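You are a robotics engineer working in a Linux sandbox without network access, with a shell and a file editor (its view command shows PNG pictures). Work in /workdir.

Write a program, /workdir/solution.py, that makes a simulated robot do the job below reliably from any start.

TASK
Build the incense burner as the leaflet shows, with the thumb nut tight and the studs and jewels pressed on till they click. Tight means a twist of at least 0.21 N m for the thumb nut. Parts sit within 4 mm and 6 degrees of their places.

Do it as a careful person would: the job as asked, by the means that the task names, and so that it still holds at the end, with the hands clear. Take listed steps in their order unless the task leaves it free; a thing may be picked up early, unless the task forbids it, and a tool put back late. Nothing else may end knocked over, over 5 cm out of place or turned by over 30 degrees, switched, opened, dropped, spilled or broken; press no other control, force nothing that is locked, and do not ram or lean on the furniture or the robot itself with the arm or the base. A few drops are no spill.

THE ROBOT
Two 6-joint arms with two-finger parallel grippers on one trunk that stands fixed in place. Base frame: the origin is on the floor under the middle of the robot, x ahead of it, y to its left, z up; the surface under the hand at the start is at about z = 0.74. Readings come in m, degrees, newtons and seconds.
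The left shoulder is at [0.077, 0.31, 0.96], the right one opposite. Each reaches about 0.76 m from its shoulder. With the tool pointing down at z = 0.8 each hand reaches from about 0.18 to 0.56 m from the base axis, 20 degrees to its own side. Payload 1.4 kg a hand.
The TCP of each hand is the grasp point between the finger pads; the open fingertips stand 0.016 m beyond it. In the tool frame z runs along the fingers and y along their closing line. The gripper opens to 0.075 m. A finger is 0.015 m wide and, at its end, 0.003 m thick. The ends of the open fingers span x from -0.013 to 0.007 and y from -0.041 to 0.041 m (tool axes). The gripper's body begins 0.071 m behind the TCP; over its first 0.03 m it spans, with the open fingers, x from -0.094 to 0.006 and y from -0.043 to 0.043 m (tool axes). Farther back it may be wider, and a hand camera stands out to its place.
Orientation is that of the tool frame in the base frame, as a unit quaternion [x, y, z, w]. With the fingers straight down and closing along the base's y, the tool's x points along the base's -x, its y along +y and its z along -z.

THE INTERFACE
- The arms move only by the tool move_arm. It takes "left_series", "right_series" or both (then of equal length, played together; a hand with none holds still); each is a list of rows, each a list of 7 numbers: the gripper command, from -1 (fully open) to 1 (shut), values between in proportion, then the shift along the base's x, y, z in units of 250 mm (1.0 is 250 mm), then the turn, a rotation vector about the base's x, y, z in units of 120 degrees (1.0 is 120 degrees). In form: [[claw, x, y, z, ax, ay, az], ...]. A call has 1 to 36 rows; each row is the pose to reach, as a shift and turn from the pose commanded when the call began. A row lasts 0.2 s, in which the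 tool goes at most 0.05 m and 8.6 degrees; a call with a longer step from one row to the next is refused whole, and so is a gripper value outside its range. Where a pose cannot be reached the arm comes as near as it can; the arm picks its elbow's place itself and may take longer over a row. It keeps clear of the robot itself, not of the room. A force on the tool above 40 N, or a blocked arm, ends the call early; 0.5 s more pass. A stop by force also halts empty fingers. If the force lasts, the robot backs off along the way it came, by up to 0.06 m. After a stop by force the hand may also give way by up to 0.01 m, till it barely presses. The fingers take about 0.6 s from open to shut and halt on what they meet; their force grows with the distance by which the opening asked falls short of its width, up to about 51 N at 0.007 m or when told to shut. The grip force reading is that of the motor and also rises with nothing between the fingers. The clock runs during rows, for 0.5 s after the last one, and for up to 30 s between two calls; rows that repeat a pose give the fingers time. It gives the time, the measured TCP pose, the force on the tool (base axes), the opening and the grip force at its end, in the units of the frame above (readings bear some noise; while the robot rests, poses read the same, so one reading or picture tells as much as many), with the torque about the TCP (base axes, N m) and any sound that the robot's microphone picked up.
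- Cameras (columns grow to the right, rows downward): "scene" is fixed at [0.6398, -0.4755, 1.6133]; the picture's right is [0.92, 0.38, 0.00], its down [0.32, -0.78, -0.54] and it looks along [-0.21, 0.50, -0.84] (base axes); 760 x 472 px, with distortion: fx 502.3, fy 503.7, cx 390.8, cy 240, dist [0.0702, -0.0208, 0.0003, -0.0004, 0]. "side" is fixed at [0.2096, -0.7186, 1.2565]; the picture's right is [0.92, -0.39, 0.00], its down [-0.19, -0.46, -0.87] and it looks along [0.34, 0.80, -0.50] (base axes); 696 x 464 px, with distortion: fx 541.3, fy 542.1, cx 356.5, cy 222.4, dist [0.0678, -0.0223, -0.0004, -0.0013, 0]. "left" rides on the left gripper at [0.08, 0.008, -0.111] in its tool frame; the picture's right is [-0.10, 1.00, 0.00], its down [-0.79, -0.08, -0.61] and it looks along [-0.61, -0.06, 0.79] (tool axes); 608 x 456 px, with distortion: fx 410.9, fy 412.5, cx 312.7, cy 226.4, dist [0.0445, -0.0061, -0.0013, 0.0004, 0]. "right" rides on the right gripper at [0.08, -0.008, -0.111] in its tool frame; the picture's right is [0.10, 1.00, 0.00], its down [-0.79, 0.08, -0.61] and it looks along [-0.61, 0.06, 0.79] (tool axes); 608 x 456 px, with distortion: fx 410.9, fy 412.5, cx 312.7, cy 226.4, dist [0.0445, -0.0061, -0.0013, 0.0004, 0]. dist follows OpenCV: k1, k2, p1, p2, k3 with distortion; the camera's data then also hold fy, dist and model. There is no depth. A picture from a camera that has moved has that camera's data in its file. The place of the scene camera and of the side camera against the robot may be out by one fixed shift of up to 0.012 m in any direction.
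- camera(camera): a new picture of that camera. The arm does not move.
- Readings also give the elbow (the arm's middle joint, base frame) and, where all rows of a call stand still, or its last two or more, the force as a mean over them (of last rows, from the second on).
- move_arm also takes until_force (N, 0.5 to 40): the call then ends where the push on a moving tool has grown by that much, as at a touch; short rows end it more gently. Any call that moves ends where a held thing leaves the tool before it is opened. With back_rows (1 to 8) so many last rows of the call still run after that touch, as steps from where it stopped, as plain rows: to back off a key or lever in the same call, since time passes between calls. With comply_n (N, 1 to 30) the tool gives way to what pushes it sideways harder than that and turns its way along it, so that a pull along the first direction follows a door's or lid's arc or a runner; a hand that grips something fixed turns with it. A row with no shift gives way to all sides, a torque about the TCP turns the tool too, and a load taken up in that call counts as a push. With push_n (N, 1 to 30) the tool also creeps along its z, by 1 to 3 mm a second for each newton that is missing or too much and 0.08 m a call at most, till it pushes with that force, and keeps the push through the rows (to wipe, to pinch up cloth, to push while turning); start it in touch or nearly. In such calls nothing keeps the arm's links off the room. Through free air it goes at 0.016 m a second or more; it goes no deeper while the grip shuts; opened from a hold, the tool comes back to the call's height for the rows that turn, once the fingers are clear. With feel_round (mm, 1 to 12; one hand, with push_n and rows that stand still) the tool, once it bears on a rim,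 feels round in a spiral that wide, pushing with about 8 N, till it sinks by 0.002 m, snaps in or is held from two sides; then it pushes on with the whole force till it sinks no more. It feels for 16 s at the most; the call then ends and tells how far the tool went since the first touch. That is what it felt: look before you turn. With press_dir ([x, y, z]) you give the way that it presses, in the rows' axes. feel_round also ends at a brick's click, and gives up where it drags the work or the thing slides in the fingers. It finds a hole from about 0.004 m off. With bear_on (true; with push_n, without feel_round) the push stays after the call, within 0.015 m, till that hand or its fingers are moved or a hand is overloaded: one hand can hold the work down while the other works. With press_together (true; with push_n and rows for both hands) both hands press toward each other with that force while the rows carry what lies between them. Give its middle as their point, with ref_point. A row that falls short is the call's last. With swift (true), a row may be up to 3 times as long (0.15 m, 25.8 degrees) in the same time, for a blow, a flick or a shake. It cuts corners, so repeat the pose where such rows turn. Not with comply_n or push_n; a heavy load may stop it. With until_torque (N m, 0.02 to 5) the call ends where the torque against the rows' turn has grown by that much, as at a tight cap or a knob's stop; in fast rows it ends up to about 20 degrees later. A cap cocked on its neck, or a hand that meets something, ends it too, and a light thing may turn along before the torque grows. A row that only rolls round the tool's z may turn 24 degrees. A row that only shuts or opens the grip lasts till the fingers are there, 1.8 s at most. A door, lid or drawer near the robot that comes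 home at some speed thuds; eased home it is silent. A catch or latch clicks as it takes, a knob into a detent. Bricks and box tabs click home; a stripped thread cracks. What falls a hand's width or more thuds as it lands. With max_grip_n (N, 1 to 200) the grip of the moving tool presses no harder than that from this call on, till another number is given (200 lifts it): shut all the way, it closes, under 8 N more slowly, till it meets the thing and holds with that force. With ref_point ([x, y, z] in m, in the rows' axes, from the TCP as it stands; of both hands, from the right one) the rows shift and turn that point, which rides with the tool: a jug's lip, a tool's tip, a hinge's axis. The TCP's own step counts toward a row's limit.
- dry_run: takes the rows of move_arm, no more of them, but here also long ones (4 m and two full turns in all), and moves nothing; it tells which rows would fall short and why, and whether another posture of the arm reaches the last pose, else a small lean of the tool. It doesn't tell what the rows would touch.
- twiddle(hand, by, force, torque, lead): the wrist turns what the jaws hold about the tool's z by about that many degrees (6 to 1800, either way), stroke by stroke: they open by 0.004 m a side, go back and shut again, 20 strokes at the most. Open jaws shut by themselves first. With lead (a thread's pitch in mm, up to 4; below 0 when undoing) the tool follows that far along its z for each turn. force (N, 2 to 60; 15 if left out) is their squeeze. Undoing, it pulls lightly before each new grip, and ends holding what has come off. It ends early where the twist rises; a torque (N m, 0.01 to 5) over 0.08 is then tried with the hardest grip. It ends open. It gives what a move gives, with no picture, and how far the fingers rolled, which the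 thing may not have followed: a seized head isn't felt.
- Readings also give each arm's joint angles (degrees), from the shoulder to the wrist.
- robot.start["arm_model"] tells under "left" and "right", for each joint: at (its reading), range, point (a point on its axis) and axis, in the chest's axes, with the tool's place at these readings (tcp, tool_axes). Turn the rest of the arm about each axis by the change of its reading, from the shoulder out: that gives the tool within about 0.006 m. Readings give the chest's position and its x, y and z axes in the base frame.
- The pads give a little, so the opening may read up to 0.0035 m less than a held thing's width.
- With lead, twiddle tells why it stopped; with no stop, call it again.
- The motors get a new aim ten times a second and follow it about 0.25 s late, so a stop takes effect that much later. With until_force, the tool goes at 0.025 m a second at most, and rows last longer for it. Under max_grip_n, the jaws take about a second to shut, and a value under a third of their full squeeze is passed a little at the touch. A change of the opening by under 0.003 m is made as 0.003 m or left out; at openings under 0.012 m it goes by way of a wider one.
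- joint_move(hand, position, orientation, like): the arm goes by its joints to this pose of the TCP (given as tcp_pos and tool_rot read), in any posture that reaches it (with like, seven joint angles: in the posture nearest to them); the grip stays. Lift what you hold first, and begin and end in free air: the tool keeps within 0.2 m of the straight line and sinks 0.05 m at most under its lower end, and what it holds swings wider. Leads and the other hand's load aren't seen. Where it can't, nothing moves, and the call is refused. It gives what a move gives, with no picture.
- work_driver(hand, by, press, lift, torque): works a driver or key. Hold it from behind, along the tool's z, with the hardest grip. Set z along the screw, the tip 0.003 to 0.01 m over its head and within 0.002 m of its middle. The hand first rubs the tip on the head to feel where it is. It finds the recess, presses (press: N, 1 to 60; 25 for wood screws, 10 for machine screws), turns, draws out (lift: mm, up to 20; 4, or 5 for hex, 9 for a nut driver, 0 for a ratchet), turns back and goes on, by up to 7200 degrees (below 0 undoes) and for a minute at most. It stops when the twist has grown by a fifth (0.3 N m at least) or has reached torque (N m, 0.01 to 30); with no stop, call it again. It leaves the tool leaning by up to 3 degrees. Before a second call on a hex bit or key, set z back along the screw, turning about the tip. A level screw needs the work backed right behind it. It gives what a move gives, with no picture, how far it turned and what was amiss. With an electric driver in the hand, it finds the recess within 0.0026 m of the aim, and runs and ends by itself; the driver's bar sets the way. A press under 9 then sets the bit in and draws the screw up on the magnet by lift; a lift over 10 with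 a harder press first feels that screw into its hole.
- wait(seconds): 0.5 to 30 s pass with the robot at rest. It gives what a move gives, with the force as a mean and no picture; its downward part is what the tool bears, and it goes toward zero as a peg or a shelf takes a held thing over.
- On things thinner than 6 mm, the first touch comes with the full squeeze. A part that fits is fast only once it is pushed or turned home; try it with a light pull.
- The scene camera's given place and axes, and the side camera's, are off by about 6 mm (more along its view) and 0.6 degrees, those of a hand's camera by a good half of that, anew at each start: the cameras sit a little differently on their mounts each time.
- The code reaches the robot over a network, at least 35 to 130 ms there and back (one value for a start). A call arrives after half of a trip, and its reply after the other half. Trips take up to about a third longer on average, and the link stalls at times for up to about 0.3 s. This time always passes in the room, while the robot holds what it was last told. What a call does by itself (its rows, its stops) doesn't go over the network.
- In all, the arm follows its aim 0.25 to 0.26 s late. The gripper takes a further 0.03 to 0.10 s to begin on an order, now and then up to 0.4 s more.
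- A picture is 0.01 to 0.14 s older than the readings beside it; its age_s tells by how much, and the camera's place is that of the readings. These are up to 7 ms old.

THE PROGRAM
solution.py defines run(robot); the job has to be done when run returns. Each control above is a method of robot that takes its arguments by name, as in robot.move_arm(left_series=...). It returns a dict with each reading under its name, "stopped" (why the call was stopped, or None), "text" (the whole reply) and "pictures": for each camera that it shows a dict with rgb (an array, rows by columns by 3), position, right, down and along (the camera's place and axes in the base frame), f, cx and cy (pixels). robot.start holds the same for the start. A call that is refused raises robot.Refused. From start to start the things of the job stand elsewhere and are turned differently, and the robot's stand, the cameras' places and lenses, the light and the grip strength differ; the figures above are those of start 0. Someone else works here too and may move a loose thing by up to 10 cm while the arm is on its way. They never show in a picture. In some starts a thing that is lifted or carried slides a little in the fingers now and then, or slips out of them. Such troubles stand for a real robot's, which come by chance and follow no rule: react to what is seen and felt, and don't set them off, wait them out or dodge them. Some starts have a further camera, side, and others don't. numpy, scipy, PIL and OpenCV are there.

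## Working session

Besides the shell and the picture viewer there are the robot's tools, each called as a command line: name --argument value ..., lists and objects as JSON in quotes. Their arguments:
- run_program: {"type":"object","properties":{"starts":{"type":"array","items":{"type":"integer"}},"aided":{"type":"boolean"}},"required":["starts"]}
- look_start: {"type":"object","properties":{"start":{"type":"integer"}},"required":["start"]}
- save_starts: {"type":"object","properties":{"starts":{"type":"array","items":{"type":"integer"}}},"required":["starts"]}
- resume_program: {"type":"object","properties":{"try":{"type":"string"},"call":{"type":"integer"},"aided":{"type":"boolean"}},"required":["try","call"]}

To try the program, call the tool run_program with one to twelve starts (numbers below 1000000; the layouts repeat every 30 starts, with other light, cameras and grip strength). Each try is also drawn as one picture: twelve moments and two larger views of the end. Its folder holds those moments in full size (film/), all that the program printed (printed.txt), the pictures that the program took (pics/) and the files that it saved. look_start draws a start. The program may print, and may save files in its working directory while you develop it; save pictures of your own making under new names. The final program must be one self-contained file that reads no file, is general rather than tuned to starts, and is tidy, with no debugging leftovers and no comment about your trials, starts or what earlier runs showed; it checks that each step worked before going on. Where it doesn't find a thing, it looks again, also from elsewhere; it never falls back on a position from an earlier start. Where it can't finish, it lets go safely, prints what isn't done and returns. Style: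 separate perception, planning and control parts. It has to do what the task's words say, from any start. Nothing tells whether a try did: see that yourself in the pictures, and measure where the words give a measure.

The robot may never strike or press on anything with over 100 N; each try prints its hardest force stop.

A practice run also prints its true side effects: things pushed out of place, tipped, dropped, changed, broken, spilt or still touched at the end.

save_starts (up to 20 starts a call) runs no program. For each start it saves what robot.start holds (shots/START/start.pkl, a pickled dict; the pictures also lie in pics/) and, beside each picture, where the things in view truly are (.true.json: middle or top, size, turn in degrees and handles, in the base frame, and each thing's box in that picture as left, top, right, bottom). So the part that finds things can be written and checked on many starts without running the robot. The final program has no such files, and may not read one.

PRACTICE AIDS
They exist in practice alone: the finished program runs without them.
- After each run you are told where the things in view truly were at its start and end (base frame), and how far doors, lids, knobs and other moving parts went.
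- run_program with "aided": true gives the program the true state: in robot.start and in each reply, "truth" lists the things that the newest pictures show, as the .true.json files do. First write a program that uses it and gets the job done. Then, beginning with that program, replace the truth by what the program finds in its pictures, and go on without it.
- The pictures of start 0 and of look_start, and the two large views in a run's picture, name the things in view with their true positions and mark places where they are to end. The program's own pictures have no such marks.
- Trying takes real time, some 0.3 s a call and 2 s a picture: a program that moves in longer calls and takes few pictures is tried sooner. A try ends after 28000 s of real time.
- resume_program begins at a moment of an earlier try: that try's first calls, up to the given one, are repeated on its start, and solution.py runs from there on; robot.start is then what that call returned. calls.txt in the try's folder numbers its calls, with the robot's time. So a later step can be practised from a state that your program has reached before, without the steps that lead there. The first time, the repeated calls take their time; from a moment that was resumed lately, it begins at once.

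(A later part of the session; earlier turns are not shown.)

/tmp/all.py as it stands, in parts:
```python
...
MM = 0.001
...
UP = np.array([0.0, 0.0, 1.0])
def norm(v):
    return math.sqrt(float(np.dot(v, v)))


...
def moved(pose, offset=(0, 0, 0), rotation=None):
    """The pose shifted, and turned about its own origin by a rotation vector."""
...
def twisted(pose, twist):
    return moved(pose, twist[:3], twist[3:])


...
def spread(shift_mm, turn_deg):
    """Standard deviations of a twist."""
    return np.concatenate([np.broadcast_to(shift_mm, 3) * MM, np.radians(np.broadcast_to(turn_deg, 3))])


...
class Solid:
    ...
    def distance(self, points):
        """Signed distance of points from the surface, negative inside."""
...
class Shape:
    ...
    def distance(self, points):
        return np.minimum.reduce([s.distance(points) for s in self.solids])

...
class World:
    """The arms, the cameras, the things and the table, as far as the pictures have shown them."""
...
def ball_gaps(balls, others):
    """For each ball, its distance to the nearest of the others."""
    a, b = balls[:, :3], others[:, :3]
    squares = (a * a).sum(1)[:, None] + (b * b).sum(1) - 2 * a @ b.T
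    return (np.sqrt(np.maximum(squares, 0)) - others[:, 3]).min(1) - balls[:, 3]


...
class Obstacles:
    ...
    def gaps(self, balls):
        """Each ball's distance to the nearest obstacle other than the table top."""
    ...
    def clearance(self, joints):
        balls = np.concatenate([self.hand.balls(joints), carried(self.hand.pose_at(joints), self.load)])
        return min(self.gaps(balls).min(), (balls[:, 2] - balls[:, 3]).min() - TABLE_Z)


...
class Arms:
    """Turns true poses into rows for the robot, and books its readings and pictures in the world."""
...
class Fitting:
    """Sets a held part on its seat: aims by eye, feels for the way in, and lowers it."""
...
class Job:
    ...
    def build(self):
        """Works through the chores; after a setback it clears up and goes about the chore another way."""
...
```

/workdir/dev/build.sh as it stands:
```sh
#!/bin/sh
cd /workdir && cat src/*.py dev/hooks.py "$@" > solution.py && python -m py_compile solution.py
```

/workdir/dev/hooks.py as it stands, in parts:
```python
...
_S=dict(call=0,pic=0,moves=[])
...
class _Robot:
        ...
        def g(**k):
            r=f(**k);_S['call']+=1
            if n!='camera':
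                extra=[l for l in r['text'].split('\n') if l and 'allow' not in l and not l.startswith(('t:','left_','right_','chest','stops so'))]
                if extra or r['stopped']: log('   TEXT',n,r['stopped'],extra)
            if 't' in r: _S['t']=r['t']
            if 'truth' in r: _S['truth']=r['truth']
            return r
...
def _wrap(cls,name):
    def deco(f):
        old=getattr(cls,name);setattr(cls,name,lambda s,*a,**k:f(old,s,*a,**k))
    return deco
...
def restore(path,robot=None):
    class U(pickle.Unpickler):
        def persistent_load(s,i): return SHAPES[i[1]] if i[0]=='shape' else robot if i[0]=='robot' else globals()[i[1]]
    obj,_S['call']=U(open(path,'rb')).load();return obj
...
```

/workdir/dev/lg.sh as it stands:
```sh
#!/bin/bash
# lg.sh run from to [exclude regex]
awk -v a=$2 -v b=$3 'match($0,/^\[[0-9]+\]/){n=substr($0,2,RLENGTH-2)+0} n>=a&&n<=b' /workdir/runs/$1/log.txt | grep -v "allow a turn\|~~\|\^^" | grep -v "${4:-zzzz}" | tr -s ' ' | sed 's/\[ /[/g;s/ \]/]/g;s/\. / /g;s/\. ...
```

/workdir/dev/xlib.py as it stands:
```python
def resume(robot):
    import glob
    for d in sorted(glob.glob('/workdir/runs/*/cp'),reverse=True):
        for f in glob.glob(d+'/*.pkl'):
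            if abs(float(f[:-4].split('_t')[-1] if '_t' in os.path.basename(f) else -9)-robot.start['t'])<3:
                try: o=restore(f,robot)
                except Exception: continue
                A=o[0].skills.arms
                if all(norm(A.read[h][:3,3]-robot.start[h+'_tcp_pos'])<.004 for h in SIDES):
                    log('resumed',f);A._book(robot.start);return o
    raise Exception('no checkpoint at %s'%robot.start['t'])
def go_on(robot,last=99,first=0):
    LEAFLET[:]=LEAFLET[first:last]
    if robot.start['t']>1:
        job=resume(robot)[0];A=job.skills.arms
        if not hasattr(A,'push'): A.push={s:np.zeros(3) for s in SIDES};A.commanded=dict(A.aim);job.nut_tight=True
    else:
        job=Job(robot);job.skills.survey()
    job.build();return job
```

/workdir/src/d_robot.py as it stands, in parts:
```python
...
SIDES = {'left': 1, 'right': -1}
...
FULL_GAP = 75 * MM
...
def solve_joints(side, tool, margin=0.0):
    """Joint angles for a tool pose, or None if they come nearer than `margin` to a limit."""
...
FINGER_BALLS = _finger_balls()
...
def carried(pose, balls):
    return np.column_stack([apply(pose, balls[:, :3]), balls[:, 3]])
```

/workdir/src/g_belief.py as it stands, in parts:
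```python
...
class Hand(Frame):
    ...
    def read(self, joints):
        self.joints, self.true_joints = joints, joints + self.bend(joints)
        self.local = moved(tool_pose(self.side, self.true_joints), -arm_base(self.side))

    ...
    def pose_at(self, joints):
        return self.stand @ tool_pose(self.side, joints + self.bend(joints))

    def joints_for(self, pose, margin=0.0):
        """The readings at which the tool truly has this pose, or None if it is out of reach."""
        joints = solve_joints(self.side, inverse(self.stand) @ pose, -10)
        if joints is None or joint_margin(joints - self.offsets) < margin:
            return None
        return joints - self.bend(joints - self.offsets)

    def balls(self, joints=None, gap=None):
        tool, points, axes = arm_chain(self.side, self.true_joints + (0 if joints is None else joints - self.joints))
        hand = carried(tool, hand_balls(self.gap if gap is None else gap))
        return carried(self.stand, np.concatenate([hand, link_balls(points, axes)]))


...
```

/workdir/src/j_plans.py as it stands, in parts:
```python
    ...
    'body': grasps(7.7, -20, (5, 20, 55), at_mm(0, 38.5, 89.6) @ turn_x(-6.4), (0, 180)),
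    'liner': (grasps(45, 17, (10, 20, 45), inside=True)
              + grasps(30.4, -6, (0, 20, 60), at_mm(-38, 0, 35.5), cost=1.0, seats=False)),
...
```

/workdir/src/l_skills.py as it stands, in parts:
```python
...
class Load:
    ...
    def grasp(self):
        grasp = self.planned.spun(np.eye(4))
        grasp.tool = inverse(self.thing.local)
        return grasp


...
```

resume_program --try "019_start44" --call 432

```text
start 44: the program crashed; ended at 838 s after 114 calls; force stops 0; side effects: bu liner is still touched; picture: runs/023_start44/film.png
truly, at the start (base frame, m): burner foot middle [0.5, 0.068, 0.822], turned -90.0 degrees; brass band middle [0.549, 0.289, 0.745], turned -155.0 degrees; turned bead middle [0.319, 0.404, 0.756], turned 169.0 degrees; brass band middle [0.417, 0.266, 0.745], turned 1.0 degrees; flared neck middle [0.359, 0.162, 0.752], turned 53.0 degrees; square capital middle [0.499, 0.47, 0.753], turned 12.0 degrees; thick washer middle [0.489, 0.205, 0.743], turned -5.0 degrees; burner body middle [0.608, -0.087, 0.79], turned -84.0 degrees; brass liner middle [0.503, -0.324, 0.758], turned 79.0 degrees; iron grate middle [0.636, -0.22, 0.75], turned -148.0 degrees; pierced lid middle [0.488, -0.092, 0.766], turned -95.0 degrees; thumb nut middle [0.518, 0.378, 0.747], turned 53.0 degrees; brass corner stud middle [0.469, -0.209, 0.749], turned -178.0 degrees; red jewel middle [0.388, -0.015, 0.746], turned -27.0 degrees; brass corner stud middle [0.653, 0.092, 0.749], turned 51.0 degrees; red jewel middle [0.606, 0.073, 0.746], turned -5.0 degrees
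truly, at the end (base frame, m): burner foot middle [0.315, 0.138, 0.822], turned -91.0 degrees; square capital middle [0.315, 0.138, 0.872], turned -1.0 degrees; thick washer middle [0.315, 0.138, 0.888], turned -50.0 degrees; burner body middle [0.314, 0.139, 0.919], turned -90.0 degrees; brass liner middle [0.503, -0.324, 0.758], turned 80.0 degrees; iron grate middle [0.636, -0.22, 0.75], turned -148.0 degrees; pierced lid middle [0.488, -0.092, 0.766], turned -95.0 degrees; thumb nut middle [0.315, 0.138, 0.899], turned -50.0 degrees; brass corner stud middle [0.469, -0.209, 0.749], turned -178.0 degrees; brass corner stud middle [0.653, 0.092, 0.749], turned 51.0 degrees; red jewel middle [0.606, 0.073, 0.746], turned -5.0 degrees; brass corner stud middle [0.528, -0.174, 0.749], turned -38.0 degrees; red jewel middle [0.312, -0.029, 0.746], turned -13.0 degrees; brass corner stud middle [0.303, -0.159, 0.749], turned -36.0 degrees; red jewel middle [0.402, -0.279, 0.746], turned 161.0 degrees; stud block middle [0.395, -0.132, 0.746], turned -90.0 degrees
Traceback (most recent call last):
  File "solution.py", line 2710, in run
    try: experiment(_Robot(robot))
         ~~~~~~~~~~^^^^^^^^^^^^^^^
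  File "solution.py", line 2741, in experiment
    go_on(robot,99,2)
    ~~~~~^^^^^^^^^^^^
  File "solution.py", line 2731, in go_on
    job.build();return job
    ~~~~~~~~~^^
  File "solution.py", line 2612, in build
    raise Setback(f'could not {words}')
<run_path>.Setback: could not fit 1 more liner

During handling of the above exception, another exception occurred:

Traceback (most recent call last):
  File "solution.py", line 2711, in run
    except Exception: log("## CRASH",*[l.strip()[:90] for l in traceback.format_exc().splitlines() if not any(x in l for x in ("old","lambda",", in _","~~","^^"))][-5:],sep=" | ");print("crashed")
                      ~~~^^^^^^^^^^^^^^^^^^^^^^^^^^^^^^^^^^^^^^^^^^^^^^^^^^^^^^^^^^^^^^^^^^^^^^^^^^^^^^^^^^^^^^^^^^^^^^^^^^^^^^^^^^^^^^^^^^^^^^^^^^^^^^^^^^^^^^^^^^^^^^^^^^^^^^^^^^
TypeError: log() got an unexpected keyword argument 'sep'
```

```bash
cd /workdir; N=130 W=130 dev/lg.sh 023_start44 0 999 "  fit\|nudge\|hover"
```

```text
[432] resumed /workdir/runs/019_start44/cp/0432_tight_t679.6.pkl
[432] ## square left -4.8
[434] foot [313 129] 0.5 cap -4.8 capital [-0.3 -0.7 -0.5 -0.1 0.2 -4.8]
[440] gap l 0.0 -> 46.4 57.6
[441] lean [-0 -0 -22] F [-1.4, 0.4, 23.8]
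[442] foot [313 129] 0.6 cap -6.1 capital [-0.5 0 -0.6 -0.1 0.2 -6.1]
[443] turn 3 torque -0.12 F [-0.2, 1.1, 22.1] roll -21
[444] foot [313 129] 0.6 cap -5.3 capital [-0.5 0.1 -0.6 -0.1 0.2 -5.3]
[445] turn 3 torque -0.31 F [-0.9, 1.1, 23.1] roll -23
[446] foot [314 129] 0.4 cap -3.4 capital [-0.8 0.2 -0.7 -0 0.1 -3.4]
[447] turn 3 torque -0.28 F [-2.3, 0.7, 21.7] roll -25
[448] foot [315 129] 0.5 cap -0.8 capital [-1 0.3 -0.8 -0 0.1 -0.8]
[449] turn -3 torque 0.0 F [-0.8, 0.0, 22.9] roll -26
[450] lean [-0 -0 -0] F [0.7, -0.3, 2.0]
[451] gap l 61.0 -> 61.6 0.0
[453] foot [315 129] 0.3 cap -0.0 capital [-1.1 0.1 -0.8 -0 0.1 -0]
[453] ## SQUARED -0.0
[453] ## tighten left
[455] turn 90 torque 0.01 F [1.5, -0.4, 0.8] roll -82
[456] foot [314 130] 0.2 cap -0.1 nut [0 0 0 0 0 0]
[458] gap l 0.0 -> 27.0 57.6
[459] lean [-0 -0 -6] F [-0.1, -0.7, 4.6]
[460] TEXT move_arm stopped in row 2 (left hand): the torque grew by the amount asked; the commanded pose is now the measured one 
[460] ## SETBACK the left arm was stopped (stopped in row 2 (left hand): the torque grew by the amount asked; the commanded pose i
[461] gap l 40.4 -> 40.3 0.2
[462] turn 9 torque -0.05 F [2.6, -1.4, -0.5] roll -90
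[463] foot [314 129] -0.6 cap -0.6 nut [-0.7 -0.2 -0.4 0.2 -0.3 0]
[465] gap l 0.0 -> 26.2 58.1
[466] lean [-0 -0 -22] F [-0.2, 0.6, 20.4]
[467] turn -6 torque 0.18 F [-1.5, -0.3, 22.2] roll -85
[468] turn -6 torque 0.65 F [-1.7, -0.6, 20.1] roll -82
[469] turn 5 torque 0.07 F [0.7, -1.5, 21.4] roll -82
[470] lean [-0 -0 -0] F [0.4, -0.3, -0.3]
[471] gap l 40.4 -> 39.9 0.1
[472] ## TIGHT [-0.8 -0.3 0.2 0.3 -0.3 0]
[472] ## move body right cost 0.7 tilt 30 [607 -88 790] to [314 130 869] 
[480] gap r 0.0 -> 7.2 58.3
[484] ## fit body right cost 0.5 tilt 30 [62 29 75 55 -24 60]
[487] look body AT [1.1 -15.9 29.7 -1.1 0.2 -0] F [1.2, 1.5, -0.2]
[490] look body AT [-0.4 -2 2.9 -0.3 0 0.1] F [0.9, 0.8, 0.4]
[495] sink body AT [1.4 0.6 0.4 0.6 -0.4 -0] F [1.2, 1.4, 2.4]
[497] rub body AT [1.7 2.1 0.6 0.8 -0.2 -0.1] F [-0.2, -0.3, 1.1]
[498] sink body AT [0.5 3 -0 1.2 -0.5 0.1] F [-1.9, -2.3, 4.9]
[499] look body AT [0.5 3 0.1 1.2 -0.5 0.4] F [-1.9, -2.3, 4.9]
[499] bears_on_gate body AT [0.6 3.1 0 1.2 -0.5 0.4] F [-1.9, -2.3, 4.9]
[500] sink body AT [0 -0 1.5 -0 0.1 0.3] F [0.3, -1.1, -1.9]
[503] look body AT [-0.5 0.7 5 0 0.1 -0.3] F [-0.1, 1.0, -0.3]
[506] sink body AT [0.2 -0.6 -5.1 -0.2 0.1 -0.1] F [0.3, 0.8, -0.4]
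[507] sink body AT [0 0.1 -13.8 -0.2 0 -0.1] F [0.0, 0.6, -0.7]
[508] look body AT [-0.4 0.2 -14 -0.2 0 -0.3] F [0.0, 0.6, -0.7]
[510] look body AT [-0.3 0.6 -15.7 0.3 -0.2 1.2] F [0.1, 0.7, 2.8]
[511] gap r 15.7 -> 16.0 0.0
[513] ## DONE body [-0.3 0.5 -0 0 -0 1.8] cpu 6
[513] ## move liner right cost 0.6 tilt 35 [502 -325 758] to [313 137 923] 
[521] gap r 75.0 -> 39.5 0.0
[521] ## SETBACK the liner is not in the fingers
[522] gap r 31.0 -> 29.3 0.1
[523] ## move liner right cost 1.0 tilt 35 [502 -325 758] to [313 137 924] 
[529] gap r 75.0 -> 40.3 0.1
[529] ## SETBACK the liner is not in the fingers
[530] gap r 31.0 -> 30.0 0.1
[531] ## move liner right cost 1.2 tilt 35 [502 -325 758] to [313 138 923] 
[538] gap r 75.0 -> 39.9 0.0
[538] ## SETBACK the liner is not in the fingers
[539] gap r 31.0 -> 29.6 0.0
[540] ## move liner right cost 1.9 tilt 30 [502 -325 758] to [313 138 923] 
[546] gap r 75.0 -> 40.3 0.0
[546] ## SETBACK the liner is not in the fingers
[546] ## SETBACK could not fit 1 more liner
```

```bash
cd /workdir && sed -i 's/,sep=" | ");print("crashed")/);print("crashed")/' dev/hooks.py && sed -i "s/grasps(45, 17, (10, 20, 45), inside=True)/grasps(41, 17, (10, 20, 45), inside=True)/" src/j_plans.py && cat > dev/x6.py <<'E'
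Job.MOVES_PER_CHORE=3
def experiment(robot):
    go_on(robot,99,2)
E
dev/build.sh dev/xlib.py dev/x6.py; ls runs/023_start44/cp
```

```text
0432_square_t0.0.pkl
0453_screw_t702.2.pkl
0472_body_t728.7.pkl
0513_liner_t780.8.pkl
0523_liner_t799.4.pkl
0531_liner_t812.6.pkl
0540_liner_t826.9.pkl
```

```bash
cd /workdir && cat > dev/mock.py <<'E'
# offline smoke test of planner + job logic: mock.py CHECKPOINT_GLOB [first]   (perfect motion, no perception)
import glob,sys,os
paths=sorted(glob.glob(os.path.abspath(sys.argv[1])))
os.makedirs('/tmp/mock/%d'%os.getpid(),exist_ok=True);os.chdir('/tmp/mock/%d'%os.getpid())
for f in sorted(glob.glob('/workdir/src/*.py'))+['/workdir/dev/hooks.py']: exec(compile(open(f).read(),f,'exec'))
checkpoint=lambda *a:None
class Mock:
    class Refused(Exception): pass
    def __init__(s): s.start={};s.stop={};s.twist=0
    def move_arm(s,**k):
        A=s.job.skills.arms;w=A.world;r=dict(stopped=None,text='',t=0)
        for side in SIDES:
            pose,gap=A.read[side],w.hands[side].gap
            if side+'_series' in k:
                rows=np.array(k[side+'_series']);d=np.diff(np.r_[np.zeros((1,6)),rows[:,1:]],axis=0)
                if np.linalg.norm(d[:,:3],axis=1).max()>.2 or np.linalg.norm(d[:,3:],axis=1).max()>8.9/120*1.25: raise s.Refused('step')
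                for row in rows:
                    p=twisted(A.commanded[side],row[1:]*spread(250,120))
                    if solve_joints(side,p,-3) is None: r['text']='out of reach'
                    else: pose=p
                gap=(1-rows[-1,0])/2*FULL_GAP
                if abs(rows[-1,0])==1 and side in s.stop: gap=s.stop[side]
                if norm(A.push[side])>10: r['text']+='\nheard: snap'
                if 'until_torque' in k: r['stopped']='torque'
            q=cv2.Rodrigues(pose[:3,:3])[0][:,0];a=norm(q)
            r.update({side+'_tcp_pos':pose[:3,3],side+'_tool_rot':np.r_[q/a*math.sin(a/2),math.cos(a/2)],side+'_finger_gap':gap,side+'_force':[0,0,0],side+'_grasp_force':0,side+'_wrist_torque':[0,0,.5]})
        return r
Arms._leaning=lambda s,side,aim,f:aim
Arms.picture=lambda s,*a:None
World.track=lambda s,*a,**k:True
World.detect=World.map_table=World.rests_at=Fitting.bears_on_gate=lambda *a:None
@_wrap(Skills,'close_on')
def _(old,s,side,thing,grasp,*a): s.arms.robot._r.stop[side]=grasp.width;old(s,side,thing,grasp,*a)
@_wrap(Tightening,'grip')
def _(old,s): s.arms.robot._r.stop[s.side]=s.grasp.width;old(s)
if os.path.exists('/workdir/dev/mock_extra.py'): exec(open('/workdir/dev/mock_extra.py').read())
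for path in paths:
    name=path.split('/')[-3];_LOG=open('/tmp/mock/%s.txt'%name,'w',buffering=1);t0=time.process_time()
    m=Mock();job=m.job=restore(path,_Robot(m))[0];A=job.skills.arms
    A.push={s:np.zeros(3) for s in SIDES};A.aim=dict(A.read);A.commanded=dict(A.aim)
    job.__dict__.setdefault('nut_tight',False);job.skills.__dict__.setdefault('foot_astray',False)
    if 'prepare' in globals(): prepare(job)
    try: job.build();res='ok'
    except Setback as e: res='FAIL %s'%e
    except Exception: res=traceback.format_exc()[-600:]
    L=open('/tmp/mock/%s.txt'%name).read().split('\n')
    print(name,res,'calls',_S['call'],'cpu %.0f'%(time.process_time()-t0),'moves',sum('## move' in l for l in L),dict(collections.Counter(l.split('SETBACK')[1][:50] for l in L if 'SETBACK' in l and 'torque' not in l)),flush=True)
E
ls runs/01[34]*/cp/00[23]*; python dev/mock.py 'runs/014*/cp/0025*'
```

```text
runs/014_start44/cp/0025_band_t49.0.pkl
runs/014_start9/cp/0025_band_t46.2.pkl
014_start44 FAIL could not fit 1 more band calls 261 cpu 41 moves 32 {' there is no clear way for the right arm': 23, ' could not fit 1 more band': 1}
014_start9 FAIL could not fit 4 more stud calls 62 cpu 13 moves 3 {' there is no clear way for the left arm': 1, ' there is no clear way for the right arm': 19, ' could not fit 4 more stud': 1}
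```

resume_program --try "023_start44" --call 513

```text
start 44: the program ran to its end; ended at 781 s after 0 calls; force stops 0; side effects: none; picture: runs/024_start44/film.png
truly, at the start (base frame, m): burner foot middle [0.5, 0.068, 0.822], turned -90.0 degrees; brass band middle [0.549, 0.289, 0.745], turned -155.0 degrees; turned bead middle [0.319, 0.404, 0.756], turned 169.0 degrees; brass band middle [0.417, 0.266, 0.745], turned 1.0 degrees; flared neck middle [0.359, 0.162, 0.752], turned 53.0 degrees; square capital middle [0.499, 0.47, 0.753], turned 12.0 degrees; thick washer middle [0.489, 0.205, 0.743], turned -5.0 degrees; burner body middle [0.608, -0.087, 0.79], turned -84.0 degrees; brass liner middle [0.503, -0.324, 0.758], turned 79.0 degrees; iron grate middle [0.636, -0.22, 0.75], turned -148.0 degrees; pierced lid middle [0.488, -0.092, 0.766], turned -95.0 degrees; thumb nut middle [0.518, 0.378, 0.747], turned 53.0 degrees; brass corner stud middle [0.469, -0.209, 0.749], turned -178.0 degrees; red jewel middle [0.388, -0.015, 0.746], turned -27.0 degrees; brass corner stud middle [0.653, 0.092, 0.749], turned 51.0 degrees; red jewel middle [0.606, 0.073, 0.746], turned -5.0 degrees
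truly, at the end (base frame, m): burner foot middle [0.315, 0.138, 0.822], turned -91.0 degrees; brass band middle [0.316, 0.138, 0.831], turned 174.0 degrees; turned bead middle [0.315, 0.137, 0.81], turned -175.0 degrees; brass band middle [0.315, 0.137, 0.789], turned 61.0 degrees; square capital middle [0.315, 0.138, 0.872], turned -1.0 degrees; thick washer middle [0.315, 0.138, 0.888], turned -50.0 degrees; burner body middle [0.314, 0.139, 0.919], turned -90.0 degrees; brass liner middle [0.503, -0.324, 0.758], turned 79.0 degrees; iron grate middle [0.636, -0.22, 0.75], turned -148.0 degrees; pierced lid middle [0.488, -0.092, 0.766], turned -95.0 degrees; thumb nut middle [0.315, 0.138, 0.899], turned -50.0 degrees; brass corner stud middle [0.469, -0.209, 0.749], turned -178.0 degrees; red jewel middle [0.388, -0.015, 0.746], turned -27.0 degrees; brass corner stud middle [0.653, 0.092, 0.749], turned 51.0 degrees; red jewel middle [0.606, 0.073, 0.746], turned -5.0 degrees; brass corner stud middle [0.528, -0.174, 0.749], turned -38.0 degrees
crashed
```

```bash
cd /workdir; N=90 W=130 dev/lg.sh 024_start44 0 999 "  fit\|nudge\|hover"
```

```text
[513] resumed /workdir/runs/023_start44/cp/0513_liner_t780.8.pkl
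[513] ## CRASH File "solution.py", line 2606, in build self.skills.recover() File "solution.py", line 2156, in recover if self.foo
[513] cpu 0
```

```bash
cd /workdir && sed -i '1i Skills.foot_astray=False' dev/xlib.py && dev/build.sh dev/xlib.py dev/x6.py; for s in 44 9; do grep "##" /tmp/mock/014_start$s.txt | tr -s ' '| cut -c1-110 | awk '/SETBACK/{n++} n<5' | tail -32; done
```

```text
[62] ## pass cost 4.5 [ 351. -121. 935.]
[71] ## fit stud right cost 0.1 tilt 35 [ 46. 37. 110. -3. -1. 1.]
[85] ## DONE stud [ 0.2 -0. 0. 0. 0. 0. ] cpu 14
[85] ## move stud right cost 4.8 tilt 5 [ 526. -175. 749.] to [388. 148. 760.] passes
[90] ## pass cost 4.3 [467. 170. 912.]
[100] ## fit stud left cost 0.3 tilt 35 [-25. 20. 139. -15. -3. 8.]
[114] ## DONE stud [0.1 0.1 0. 0. 0. 0. ] cpu 17
[114] ## move stud left cost 4.6 tilt 5 [650. 91. 749.] to [272. 32. 760.] passes
[119] ## pass cost 3.6 [ 325. -175. 878.]
[130] ## fit stud right cost 0.1 tilt 35 [ 57. 25. 130. -12. 1. -2.]
[144] ## DONE stud [-0. 0.1 0. 0. 0. 0. ] cpu 20
[144] ## move stud right cost 6.8 tilt 10 [ 467. -211. 749.] to [ 399. -360. 750.] 
[155] ## move stud right cost 5.8 tilt -5 [ 400. -360. 749.] to [272. 148. 760.] passes
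[160] ## pass cost 5.0 [453. 2. 930.]
[168] ## SETBACK there is no clear way for the right arm
[168] ## fit stud left cost 1.3 tilt 25 [-29. 17. 136. 27. -25. 95.]
[183] ## DONE stud [ 0. -0.2 0. 0. 0. 0. ] cpu 27
[183] ## move jewel left cost 0.4 tilt 15 [309. -30. 746.] to [330. 57. 771.] 
[191] ## fit jewel left cost 0.4 tilt 15 [-54. 56. 73. 65. 20. 10.]
[204] ## DONE jewel [-0.1 -0. 0. 0. 0. 0. ] cpu 28
[204] ## move jewel left cost 0.5 tilt 20 [360. 220. 746.] to [363. 90. 771.] 
[209] ## fit jewel left cost 0.3 tilt 20 [-28. 56. 71. 65. -12. -9.]
[222] ## DONE jewel [0. 0.1 0. 0. 0. 0. ] cpu 28
[222] ## move jewel left cost 0.7 tilt 10 [385. -15. 746.] to [330. 123. 771.] 
[227] ## fit jewel left cost 0.7 tilt 10 [-14. 23. 137. -3. -32. -19.]
[240] ## DONE jewel [ 0.2 -0.1 0. 0. 0. 0. ] cpu 29
[240] ## move jewel right cost 2.9 tilt 45 [604. 72. 746.] to [297. 90. 771.] 
[247] ## fit jewel right cost 0.8 tilt 45 [ 63. 32. 132. -32. 3. -55.]
[261] ## DONE jewel [0. 0.1 0. 0. 0. 0. ] cpu 30
[261] ## move band left cost 1.1 tilt -20 [415. 265. 745.] to [330. 90. 784.] 
[261] ## SETBACK there is no clear way for the right arm
[261] ## move band left cost 1.2 tilt -20 [415. 265. 745.] to [330. 90. 784.] 
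[25] ## move stud left cost 9.1 tilt 50 [405. 68. 747.] to [379. 200. 750.] 
[37] ## move foot left cost 0.4 tilt 25 [538. 75. 822.] to [340. 60. 740.] 
[48] ## move stud left cost 4.9 tilt -5 [380. 200. 749.] to [282. 118. 760.] passes
[53] ## pass cost 4.1 [ 314. -105. 924.]
[62] ## SETBACK there is no clear way for the left arm
[62] ## fit stud right cost 0.2 tilt 30 [ 42. 38. 106. 10. -5. 11.]
[62] ## SETBACK there is no clear way for the right arm
[62] ## fit stud right cost 0.3 tilt 30 [ 51. 25. 129. 0. 5. -7.]
[62] ## SETBACK there is no clear way for the right arm
[62] ## fit stud right cost 0.2 tilt 30 [ 42. 38. 106. 10. -5. 11.]
[62] ## SETBACK there is no clear way for the right arm
[62] ## fit stud right cost 0.6 tilt 30 [ 42. 38. 106. 10. -5. 11.]
```

resume_program --try "023_start44" --call 513

```text
start 44: the program ran to its end; ended at 871 s after 67 calls; force stops 0; side effects: bu grate is still touched; picture: runs/025_start44/film.png
truly, at the start (base frame, m): burner foot middle [0.5, 0.068, 0.822], turned -90.0 degrees; brass band middle [0.549, 0.289, 0.745], turned -155.0 degrees; turned bead middle [0.319, 0.404, 0.756], turned 169.0 degrees; brass band middle [0.417, 0.266, 0.745], turned 1.0 degrees; flared neck middle [0.359, 0.162, 0.752], turned 53.0 degrees; square capital middle [0.499, 0.47, 0.753], turned 12.0 degrees; thick washer middle [0.489, 0.205, 0.743], turned -5.0 degrees; burner body middle [0.608, -0.087, 0.79], turned -84.0 degrees; brass liner middle [0.503, -0.324, 0.758], turned 79.0 degrees; iron grate middle [0.636, -0.22, 0.75], turned -148.0 degrees; pierced lid middle [0.488, -0.092, 0.766], turned -95.0 degrees; thumb nut middle [0.518, 0.378, 0.747], turned 53.0 degrees; brass corner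 stud middle [0.469, -0.209, 0.749], turned -178.0 degrees; red jewel middle [0.388, -0.015, 0.746], turned -27.0 degrees; brass corner stud middle [0.653, 0.092, 0.749], turned 51.0 degrees; red jewel middle [0.606, 0.073, 0.746], turned -5.0 degrees
truly, at the end (base frame, m): burner foot middle [0.315, 0.138, 0.822], turned -91.0 degrees; brass band middle [0.316, 0.138, 0.831], turned 173.0 degrees; turned bead middle [0.315, 0.137, 0.81], turned -175.0 degrees; brass band middle [0.315, 0.137, 0.789], turned 61.0 degrees; square capital middle [0.315, 0.138, 0.872], turned -1.0 degrees; thick washer middle [0.315, 0.138, 0.888], turned -50.0 degrees; burner body middle [0.314, 0.139, 0.919], turned -91.0 degrees; brass liner middle [0.314, 0.142, 0.944], turned 179.0 degrees; iron grate middle [0.312, 0.14, 0.94], turned -89.0 degrees; pierced lid middle [0.488, -0.092, 0.766], turned -95.0 degrees; thumb nut middle [0.315, 0.138, 0.899], turned -50.0 degrees; brass corner stud middle [0.469, -0.209, 0.749], turned -178.0 degrees; red jewel middle [0.388, -0.015, 0.746], turned -27.0 degrees; brass corner stud middle [0.653, 0.092, 0.749], turned 51.0 degrees; red jewel middle [0.606, 0.073, 0.746], turned -5.0 degrees; brass corner stud middle [0.528, -0.174, 0.749], turned -38.0 degrees
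crashed
```

```bash
cd /workdir; N=90 W=130 dev/lg.sh 025_start44 0 999 "  fit\|nudge\|hover"
```

```text
[513] resumed /workdir/runs/023_start44/cp/0513_liner_t780.8.pkl
[513] ## move liner right cost 0.6 tilt 35 [502 -325 758] to [313 137 923] 
[519] gap r 75.0 -> 39.9 0.0
[522] ## fit liner right cost 0.2 tilt 35 [56 32 72 44 17 -29]
[525] look liner AT [6 -4.9 48.4 -0.2 -0.2 -0.9] F [3.2, 3.8, 1.4]
[530] look liner AT [-1.9 -0.4 5 -0.2 0.3 0.2] F [-1.1, -0.6, -1.3]
[532] sink liner AT [-0.4 0.1 -3.9 -0 0.1 0.2] F [0.8, 0.7, -0.8]
[533] sink liner AT [-0.5 2.2 -7.6 0.9 -0.5 0.2] F [2.1, 0.6, 3.8]
[534] look liner AT [-0.3 2.2 -7.4 0.8 -0.3 0.3] F [2.1, 0.6, 3.8]
[536] look liner AT [-0 2.2 -7.2 1.1 -0.4 0.1] F [0.4, 1.8, 2.5]
[537] rub liner AT [0.5 2.3 -7.2 1 -0.2 -0.3] F [2.4, 5.2, 3.2]
[539] look liner AT [-0 2.3 -7.8 0.5 -0.2 0.2] F [1.9, 2.7, 3.4]
[540] gap r 33.0 -> 33.1 0.0
[542] ## DONE liner [-0.1 4.3 0.4 0.2 -0.1 0.1] cpu 3
[542] ## move grate right cost 0.4 tilt 30 [635 -221 750] to [313 142 925] 
[553] gap r 0.0 -> 11.0 57.8
[556] ## fit grate right cost 0.3 tilt 30 [59 35 66 49 8 -13]
[559] look grate AT [-2.3 2.7 41.7 0.6 -0.1 0] F [4.1, 5.3, 2.7]
[561] look grate AT [-0.9 0.5 4.1 0.2 -0.1 0] F [1.0, 2.4, -0.1]
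[564] sink grate AT [-0.1 -0.6 -4.8 -0.3 0.2 0] F [0.3, 0.8, 0.2]
[565] sink grate AT [-1.2 -2.3 -6.5 -1.2 0.7 -0] F [1.8, 0.9, 2.5]
[566] look grate AT [-0.9 -3.7 -6.6 -10 2.8 -0] F [1.8, 0.9, 2.5]
[568] look grate AT [-1.2 -3.9 -4.4 -1.7 0.3 -0] F [-5.1, -7.7, -0.6]
[569] rub grate AT [-1.8 -3.5 -4.3 -1.7 0.4 -0] F [-2.8, -5.8, -0.3]
[571] look grate AT [-1.1 -3.8 -4.5 -1.7 0.5 0] F [0.4, -0.3, 5.3]
[572] rub grate AT [-1.9 -3.5 -4.3 -1.5 0.8 -0] F [0.8, 2.4, 6.4]
[574] look grate AT [-1.1 -3.7 -4.7 -1.3 0.8 0] F [-2.3, -3.6, 5.2]
[575] rub grate AT [-1.1 -3.7 -5.2 -1.4 0.8 -0] F [-3.1, -5.1, 4.2]
[577] look grate AT [-0.9 -3 -5.8 -0.9 0.4 -0] F [-0.8, -2.2, 5.4]
[578] gap r 20.6 -> 21.3 0.0
[580] ## SETBACK there is no clear way for the right arm
[580] ## move lid left cost 0.4 tilt 30 [487 -92 767] to [312 141 953] 
[580] ## SETBACK there is no clear way for the right arm
[580] ## move lid left cost 0.8 tilt 30 [487 -92 767] to [312 141 953] 
[580] ## SETBACK there is no clear way for the right arm
[580] ## move lid left cost 0.8 tilt 30 [487 -92 767] to [312 141 953] 
[580] ## SETBACK there is no clear way for the right arm
[580] ## SETBACK could not fit 1 more lid
[580] ## CRASH File "solution.py", line 2732, in go_on job.build();return job File "solution.py", line 2612, in build raise Setbac
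[580] cpu 7
```

```bash
cd /workdir && N=90 W=130 dev/lg.sh 025_start44 520 580 "nudge\|hover\|sink\|rub\|gap\|##\|look" | grep -v None; H=300 python dev/v.py 3 025s44:530,539,542,561,566,580
```

```text
[520] fit right liner n262 sup 0.68 surprise 1.4 [-0 0.7 0.4 1 0.2 0]
[520] fit right liner n261 sup 0.67 surprise 0.7 [0 0.6 0.4 0.9 0.2 0.1]
[522] fit right liner n262 sup 0.67 surprise 0.4 [-0 0.1 0 -0 0 -0]
[522] fit right liner n262 sup 0.67 surprise 0.2 [-0.1 0.1 0.1 -0 0 -0.1]
[525] fit right body n95 sup 0.46 surprise 1.9 [-4.3 2 0.8 -0.1 0.3 0.3]
[525] fit right liner n262 sup 0.65 surprise 0.5 [-0.1 -0 -0.1 -0 0 0]
[525] fit right liner n262 sup 0.65 surprise 0.2 [-0.1 -0.1 -0.1 -0.1 0 0.1]
[530] fit right body n102 sup 0.56 surprise 1.3 [1.6 0.5 -0 0.2 -0.1 -0.1]
[530] fit right liner n234 sup 0.68 surprise 0.6 [0 0.1 -0.1 -0 -0 0.1]
[530] fit right liner n234 sup 0.67 surprise 0.3 [0.1 0.2 -0.1 -0 0.1 0.3]
[534] fit right body n95 sup 0.57 surprise 0.8 [-0 0.2 -0.3 0.1 -0.2 -0.1]
[534] fit right liner n224 sup 0.70 surprise 0.7 [0 0.1 -0.1 -0 0 -0]
[534] fit right liner n224 sup 0.70 surprise 0.2 [-0 0.6 -0.3 -0 0.1 -0]
[536] fit right body n95 sup 0.58 surprise 0.6 [1.1 -0.6 0.1 0 -0 -0.1]
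[536] fit right liner n224 sup 0.66 surprise 1.6 [0 -0.1 -0.3 0.1 -0.1 0]
[536] fit right liner n222 sup 0.70 surprise 0.2 [-0 0.5 -0.3 -0.1 0.1 -0]
[539] fit right body n92 sup 0.57 surprise 0.2 [-0.3 0.1 0 0.1 0.1 0.1]
[539] fit right liner n224 sup 0.63 surprise 1.4 [0 -0.1 -0.3 -0 -0.1 0]
[539] fit right liner n223 sup 0.69 surprise 0.2 [0 0.4 -0.3 -0.3 0.1 0]
[542] fit right liner n333 sup 0.60 surprise 1.0 [-2.1 0.2 0.7 -0.2 0.2 -0.2]
[542] fit right body n97 sup 0.50 surprise 2.6 [-0.7 -2.5 -0.4 -0.5 0.3 -0]
[542] fit right liner n332 sup 0.60 surprise 0.2 [0 -0 0.1 -0 -0 0]
[545] fit right grate n190 sup 0.57 surprise 1.2 [0.9 -2.4 1.4 0 -0.3 -0]
[545] fit right grate n190 sup 0.58 surprise 1.2 [0.4 -2.6 1.9 0.1 -0.4 -0]
[547] fit right grate n192 sup 0.55 surprise 2.1 [-0.5 0.1 -1.7 0 0.1 0]
[547] fit right grate n191 sup 0.54 surprise 1.3 [-1.2 -0.1 -1.1 0 -0 0]
[554] fit right grate n153 sup 0.57 surprise 0.7 [0.8 0.1 0.2 -0.1 -0.3 -0]
[554] fit right grate n152 sup 0.60 surprise 0.6 [1.7 0.4 -0.4 -0.3 0.1 0]
[556] fit right grate n154 sup 0.60 surprise 0.4 [-0 0 0 0.1 -0.1 0]
[556] fit right grate n154 sup 0.57 surprise 0.7 [-0.7 -0.2 0.1 1 -3 0]
[559] fit right liner n251 sup 0.62 surprise 0.9 [0 0 1.2 0.2 -0.1 0.1]
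[559] fit right body n107 sup 0.53 surprise 2.1 [-0.2 0.4 -0.3 -0.3 -0.1 0]
[559] fit right grate n154 sup 0.62 surprise 0.4 [-0 -0.1 0 -0.1 0 -0]
[559] fit right grate n164 sup 0.57 surprise 0.9 [-0.3 -1.7 1 0.8 -0 -0]
[561] fit right liner n250 sup 0.66 surprise 1.2 [-0.5 0.1 0.6 -0 0.2 -0.1]
[561] fit right body n123 sup 0.49 surprise 2.6 [0.3 1 -0.5 0.1 -0.3 0.1]
[561] fit right grate n62 sup 0.55 surprise 0.8 [0.2 0.2 0 0.1 -0 -0]
[561] fit right grate n61 sup 0.54 surprise 0.6 [0.4 1.7 -0.8 0.2 0 -0]
[566] fit right liner n227 sup 0.66 surprise 0.7 [0.3 -0.9 -0.2 0.1 0.2 0.1]
[566] fit right body n111 sup 0.58 surprise 3.1 [0.5 1.6 -0.8 0.1 -0 -0.1]
[566] fit right grate n20 sup 0.49 surprise 2.7 [-0 -0.1 -0.7 -0 0 -0]
[566] fit right grate n20 sup 0.69 surprise 1.3 [0.1 1.1 -0.7 9 -1.9 0.1]
[568] fit right liner n254 sup 0.63 surprise 1.1 [-0.5 0 -0.1 -0.3 -0.2 -0.1]
[568] fit right body n114 sup 0.53 surprise 2.1 [0.2 0.6 -0.6 0.3 -0 0.2]
[568] fit right grate n70 sup 0.40 surprise 3.6 [-0.9 -6.3 3 -3.1 1.5 0]
[568] fit right grate n73 sup 0.46 surprise 1.6 [0.2 -0 0.1 -8.2 2.4 0.1]
[571] fit right liner n253 sup 0.62 surprise 0.8 [0 -0.4 0.2 -0.2 -0 -0.2]
[571] fit right body n112 sup 0.55 surprise 1.7 [0.1 0.4 -0.5 0.1 -0 0.1]
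[571] fit right grate n71 sup 0.45 surprise 4.1 [-0.6 -5.5 2.5 -2.6 1.9 0]
[571] fit right grate n70 sup 0.44 surprise 2.4 [-0.9 -6.4 3.1 -3.6 1.5 0]
[574] fit right liner n250 sup 0.62 surprise 0.7 [0.3 -0.5 -0.2 -0.2 0.1 -0]
[574] fit right body n114 sup 0.55 surprise 1.5 [0.1 0.4 -0.4 0.2 -0.1 -0]
[574] fit right grate n70 sup 0.43 surprise 3.4 [-1 -6.6 3.4 -3.1 1.1 -0]
[574] fit right grate n71 sup 0.43 surprise 2.9 [-1.1 -7.5 4.1 -3.2 1.4 -0]
```

View /workdir/dev/v.png

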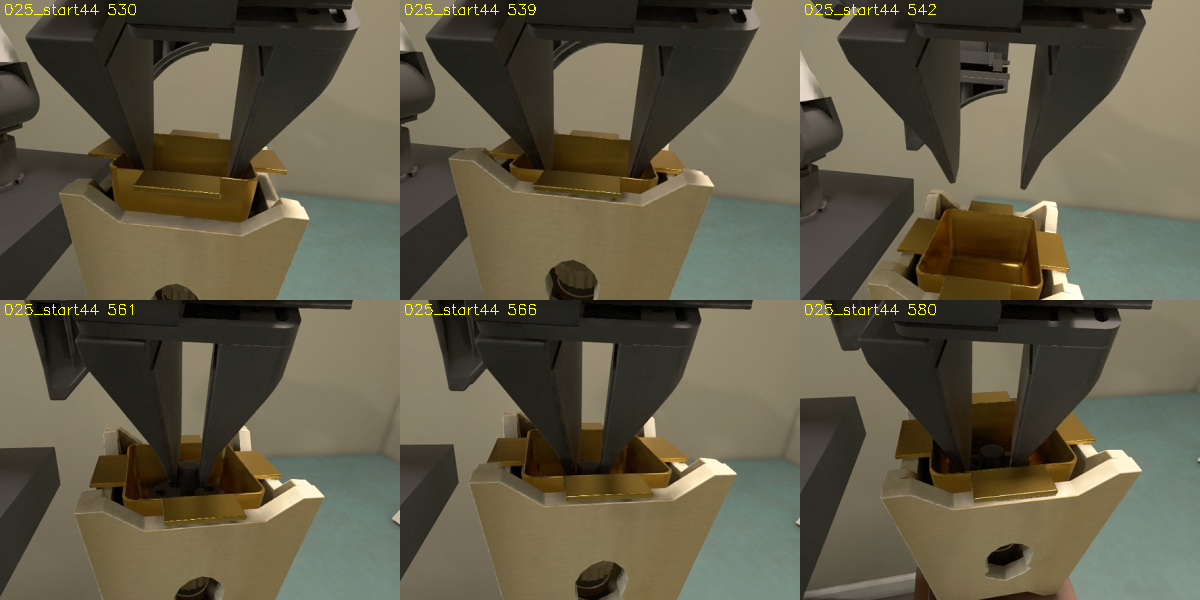

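```bash
cd /workdir && N=90 W=130 dev/lg.sh 025_start44 525 580 "  fit\|sink\|rub\|gap\|##\|look"; python - <<'E'
import cv2,glob
E
H=456 python dev/v.py 3 025s44:542,542_body,542_liner
```

```text
[526] nudge r [5.9 -4.6 43.4] -> [-1 0.5 -2.9 -0.3 0.1 -0] F [5.0, 5.7, 1.6]
[527] nudge r [-1 0.5 -2.9] -> [-0.5 0.4 -2.4 -0 0.2 0.1] F [0.3, 0.9, -0.4]
[528] nudge r [-0.5 0.4 -2.4] -> [-0.4 -0.1 -2.2 -0.2 0.2 0.1] F [-0.5, -0.8, -1.9]
[529] nudge r [-0.4 -0.1 -2.2] -> [-0.3 -0.1 -0 -0 0.2 0.1] F [-1.1, -0.6, -1.3]
[529] hover liner AT [-0.4 -0.2 5 -0 0.2 0.1] F [-1.1, -0.6, -1.3]
[531] nudge r [-1.7 -0.3 2] -> [-0.2 0.2 1.6 0.1 0.1 0.2] F [0.3, 1.1, -0.1]
[531] hover liner AT [-0.3 0.2 4.6 0.1 0.1 0.2] F [0.3, 1.1, -0.1]
[535] nudge r [-0.4 1.7 5.6] -> [0.7 1 5.8 1 -0.5 -0.1] F [0.4, 1.8, 2.5]
[538] nudge r [0.4 1.7 5.7] -> [-0.3 2.1 5.2 0.5 -0.1 0.3] F [1.9, 2.7, 3.4]
[541] nudge r [0.9 -0.1 -62] -> [-0.9 -0.7 -3.4 -0.4 0.3 -0] F [-4.1, -6.3, -3.6]
[546] nudge r [1.7 4.7 26.6] -> [0 0.2 3.9 0 -0.4 -0.2] F [-0.9, 0.4, 0.4]
[548] nudge r [0.4 0 15.5] -> [-0.6 -1 -2.6 -0.1 0.5 -0.1] F [0.2, 0.0, 0.5]
[549] nudge r [-0.6 -1 -2.6] -> [-0.5 -1.3 -4 -0.2 0.4 -0.1] F [1.4, 0.9, -0.5]
[550] nudge r [-0.5 -1.3 -4] -> [-0.7 -0.2 -3.5 0.1 0.3 -0] F [2.7, -0.3, -0.9]
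[551] nudge r [-0.7 -0.2 -3.5] -> [-0.7 -0.2 -1.9 0.1 0.3 0.1] F [-2.7, 0.6, -0.5]
[552] nudge r [-0.7 -0.2 -1.9] -> [-0.5 0.1 0.1 0.1 -0.2 0] F [-6.9, -0.7, 0.3]
[555] nudge r [-0 0 -34.7] -> [-1.9 -0.5 -3.4 -0.2 0.3 -0] F [-0.1, -0.4, -1.5]
[560] nudge r [2.3 -2.5 36.8] -> [0.5 0.1 -0.5 -0.2 0.2 -0.1] F [1.0, 2.4, -0.1]
[560] hover grate AT [-0.4 -0 4.4 0.2 -0.2 -0] F [1.0, 2.4, -0.1]
[562] nudge r [0.9 -0.4 1.1] -> [0.8 -0.2 1.1 0 -0 -0] F [1.1, 1.8, 0.2]
[563] nudge r [0.8 -0.2 1.1] -> [0.1 0.1 0.2 0.1 -0 0.1] F [2.0, 1.2, 0.5]
[563] hover grate AT [-0.1 -0.1 3.2 -0.1 0 0] F [2.0, 1.2, 0.5]
[567] nudge r [-0.4 -1.2 5.4] -> [0.5 3.5 8 1.6 -0.4 0.1] F [-5.1, -7.7, -0.6]
[570] nudge r [1.6 2.7 8.5] -> [1 3 8.3 1.7 -0.6 0.1] F [0.4, -0.3, 5.3]
[573] nudge r [1.5 2.8 8.6] -> [1.2 2.9 7.7 1.3 -0.7 0.2] F [-2.3, -3.6, 5.2]
[576] nudge r [0.7 3.1 7.6] -> [1.2 2.5 6.8 0.7 -0.4 -0.2] F [-0.8, -2.2, 5.4]
[579] nudge r [-0.1 -0 -22.6] -> [-1.6 -4.4 -21.3 -2.8 1.6 -0.1] F [-0.7, -2.0, -0.7]
[580] cpu 7
```

View /workdir/dev/v.png

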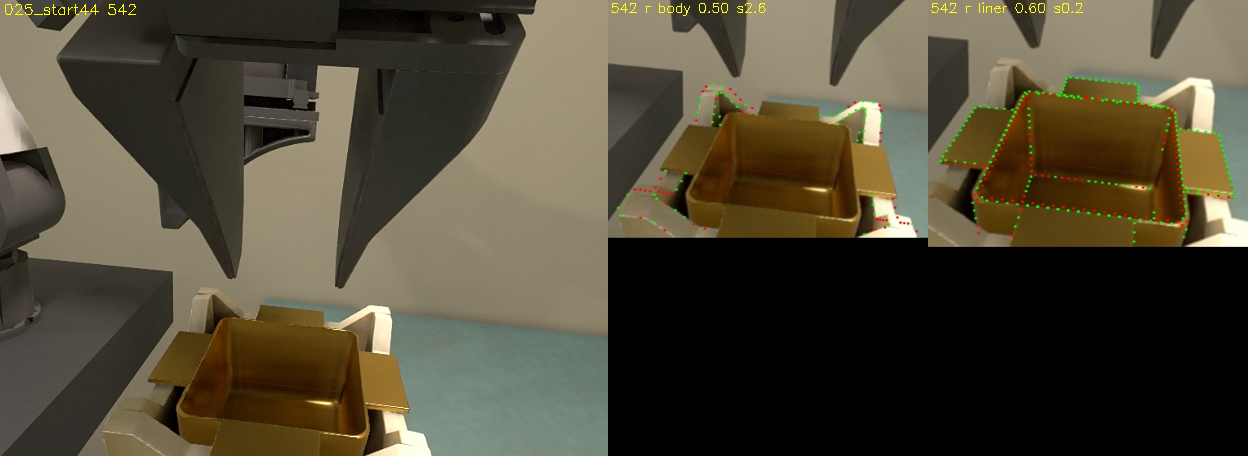

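```bash
cd /workdir && cat > dev/t14.py <<'E'
exec(open('/workdir/dev/load.py').read())
job=restore('/workdir/runs/025_start44/cp/0580*')[0];w=job.world;h=w.hands['right']
print(h.joints,h.offsets,h.pose[:3,3])
for z in (0,5,10,20,40,55): print(z,h.joints_for(moved(h.pose,UP*z*MM),-9))
for m in pickle.load(open('/workdir/runs/025_start44/moves.pkl','rb'))[-3:]: print([solve_joints('right',x,-30) for x in m[1:5]])
E
python dev/t14.py; tail -3 runs/025_start44/calls.txt | cut -c1-200
```

```text
[ 60.02  54.48  30.04  78.24   4.23 -13.21] [ 0.04  0.1  -0.14  0.62  1.25 -0.79] [0.31 0.13 0.95]
0 [ 60.02  54.48  30.04  78.25   4.23 -13.21]
5 [ 60.02  55.98  25.96  80.84   4.23 -13.22]
10 [ 60.01  58.71  19.37  84.71   4.23 -13.22]
20 None
40 None
55 None
[array([ 60.41,  50.71,  42.33,  70.03,   4.41, -13.32]), array([ 60.12,  47.38,  42.21,  67.53,   4.35, -13.23]), array([ 60.32,  51.94,  41.71,  71.11,   4.45, -13.47]), array([ 60.05,  48.75,  39.78,  69.38,   4.31, -13.2 ])]
[array([ 60.32,  51.94,  41.71,  71.11,   4.45, -13.47]), array([ 60.05,  48.75,  39.78,  69.38,   4.31, -13.2 ]), array([ 60.32,  51.94,  41.71,  71.11,   4.45, -13.47]), array([ 60.13,  48.88,  41.19,  69.39,   4.19, -13.15])]
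[array([ 60.32,  51.94,  41.71,  71.11,   4.45, -13.47]), array([ 60.13,  48.88,  41.19,  69.39,   4.19, -13.15]), array([ 60.28,  55.04,  30.64,  79.11,   4.46, -13.51]), array([ 60.02,  54.48,  30.04,  78.24,   4.23, -13.21])]
578 870.0 s move_arm
579 871.2 s move_arm
580 871.4 s camera
```

```bash
cd /workdir && cat > dev/mock_extra.py <<'E'
_pr=plan_route
def plan_route(o,goal,**k):
    r=_pr(o,goal,**k)
    if r is None and _S.setdefault('nf',0)<int(os.environ.get('NF',0)):
        _S['nf']+=1;h=o.hand;print('NOWAY',h.side,h.joints.round(),goal.round(),'clear',[round(o.clearance(h.joints+(goal-h.joints)*u)/MM) for u in np.linspace(0,1,12)])
        for q in (h.joints,goal):
            b=np.concatenate([h.balls(q),carried(h.pose_at(q),o.load)]);g=o.gaps(b);i=g.argmin();print('   ball',i,'of',2*len(FINGER_BALLS),len(h.balls()),(b[i]/MM).round(),'room',o.room.distance(b[i:i+1,:3])/MM-b[i,3]/MM,'arm',ball_gaps(b[i:i+1],o.other_arm)/MM)
        for dz in (.02,.04,.09,.16):
            q=h.joints_for(moved(h.pose,UP*dz));print('   up',dz,q if q is None else round(o.clearance(q)/MM),end='')
        print()
    return r
E
NF=3 python dev/mock.py 'runs/014*44/cp/0025*' & NF=2 python dev/mock.py 'runs/014*9/cp/0025*' > /tmp/o2; wait; cat /tmp/o2
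```

```text
NOWAY right [  1. -15. 117.  78.  -0.   0.] [-28.  46. 119.  81.  54.  42.] clear [57, 53, 49, 45, 48, 40, 30, 21, 10, 0, -3, 3]
   ball 103 of 82 113 [ 131. -302. 1105.   28.] room [56.8] arm [184.1]
   ball 0 of 82 113 [ 299. -239.  897.    1.] room [147.8] arm [2.6]
   up 0.02 77   up 0.04 90   up 0.09 None   up 0.16 None
NOWAY right [  1. -15. 117.  78.  -0.   0.] [-23.  42.  98.  77.  64.  11.] clear [57, 55, 53, 50, 50, 37, 24, 11, -1, -11, -9, 2]
   ball 103 of 82 113 [ 131. -302. 1105.   28.] room [56.8] arm [209.5]
   ball 41 of 82 113 [ 372. -257.  926.    1.] room [220.7] arm [2.5]
   up 0.02 77   up 0.04 90   up 0.09 None   up 0.16 None
NOWAY right [ 20.  28. 136. -73.  45.  13.] [  0. -15. 118.  78.   0.   0.] clear [3, 15, 38, 65, 89, 80, 93, 83, 85, 51, 20, 58]
   ball 44 of 82 113 [451. -19. 931.   1.] room [299.6] arm [2.7]
   ball 103 of 82 113 [ 130. -303. 1106.   28.] room [57.9] arm [428.5]
   up 0.02 2   up 0.04 7   up 0.09 43   up 0.16 98
014_start44 FAIL could not fit 1 more band calls 261 cpu 41 moves 32 {' there is no clear way for the right arm': 23, ' could not fit 1 more band': 1}
NOWAY left [-46.  17. 143. -62. -34.  -1.] [  0. -15. 118.  78.   0.   0.] clear [2, 20, 16, 22, 23, 34, 60, 82, 75, 47, 22, 57]
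   ball 3 of 82 113 [318. -84. 927.   1.] room [166.2] arm [2.2]
   ball 103 of 82 113 [ 139.  299. 1105.   28.] room [57.3] arm [427.9]
   up 0.02 5   up 0.04 14   up 0.09 47   up 0.16 63
NOWAY right [ -2.  24. 123.  52.  63.  66.] [ 42.  35. 105.  15.  -5.  11.] clear [-10, -13, -1, 2, 0, -7, -16, -15, -31, -45, -47, -63]
   ball 129 of 82 113 [ 314. -114.  923.    0.] room [164.2] arm [-10.1]
   ball 110 of 82 113 [ 341.  -35. 1004.   45.] room [145.9] arm [-63.1]
   up 0.02 -8   up 0.04 3   up 0.09 35   up 0.16 81
014_start9 FAIL could not fit 4 more stud calls 62 cpu 14 moves 3 {' there is no clear way for the left arm': 1, ' there is no clear way for the right arm': 19, ' could not fit 4 more stud': 1}
```

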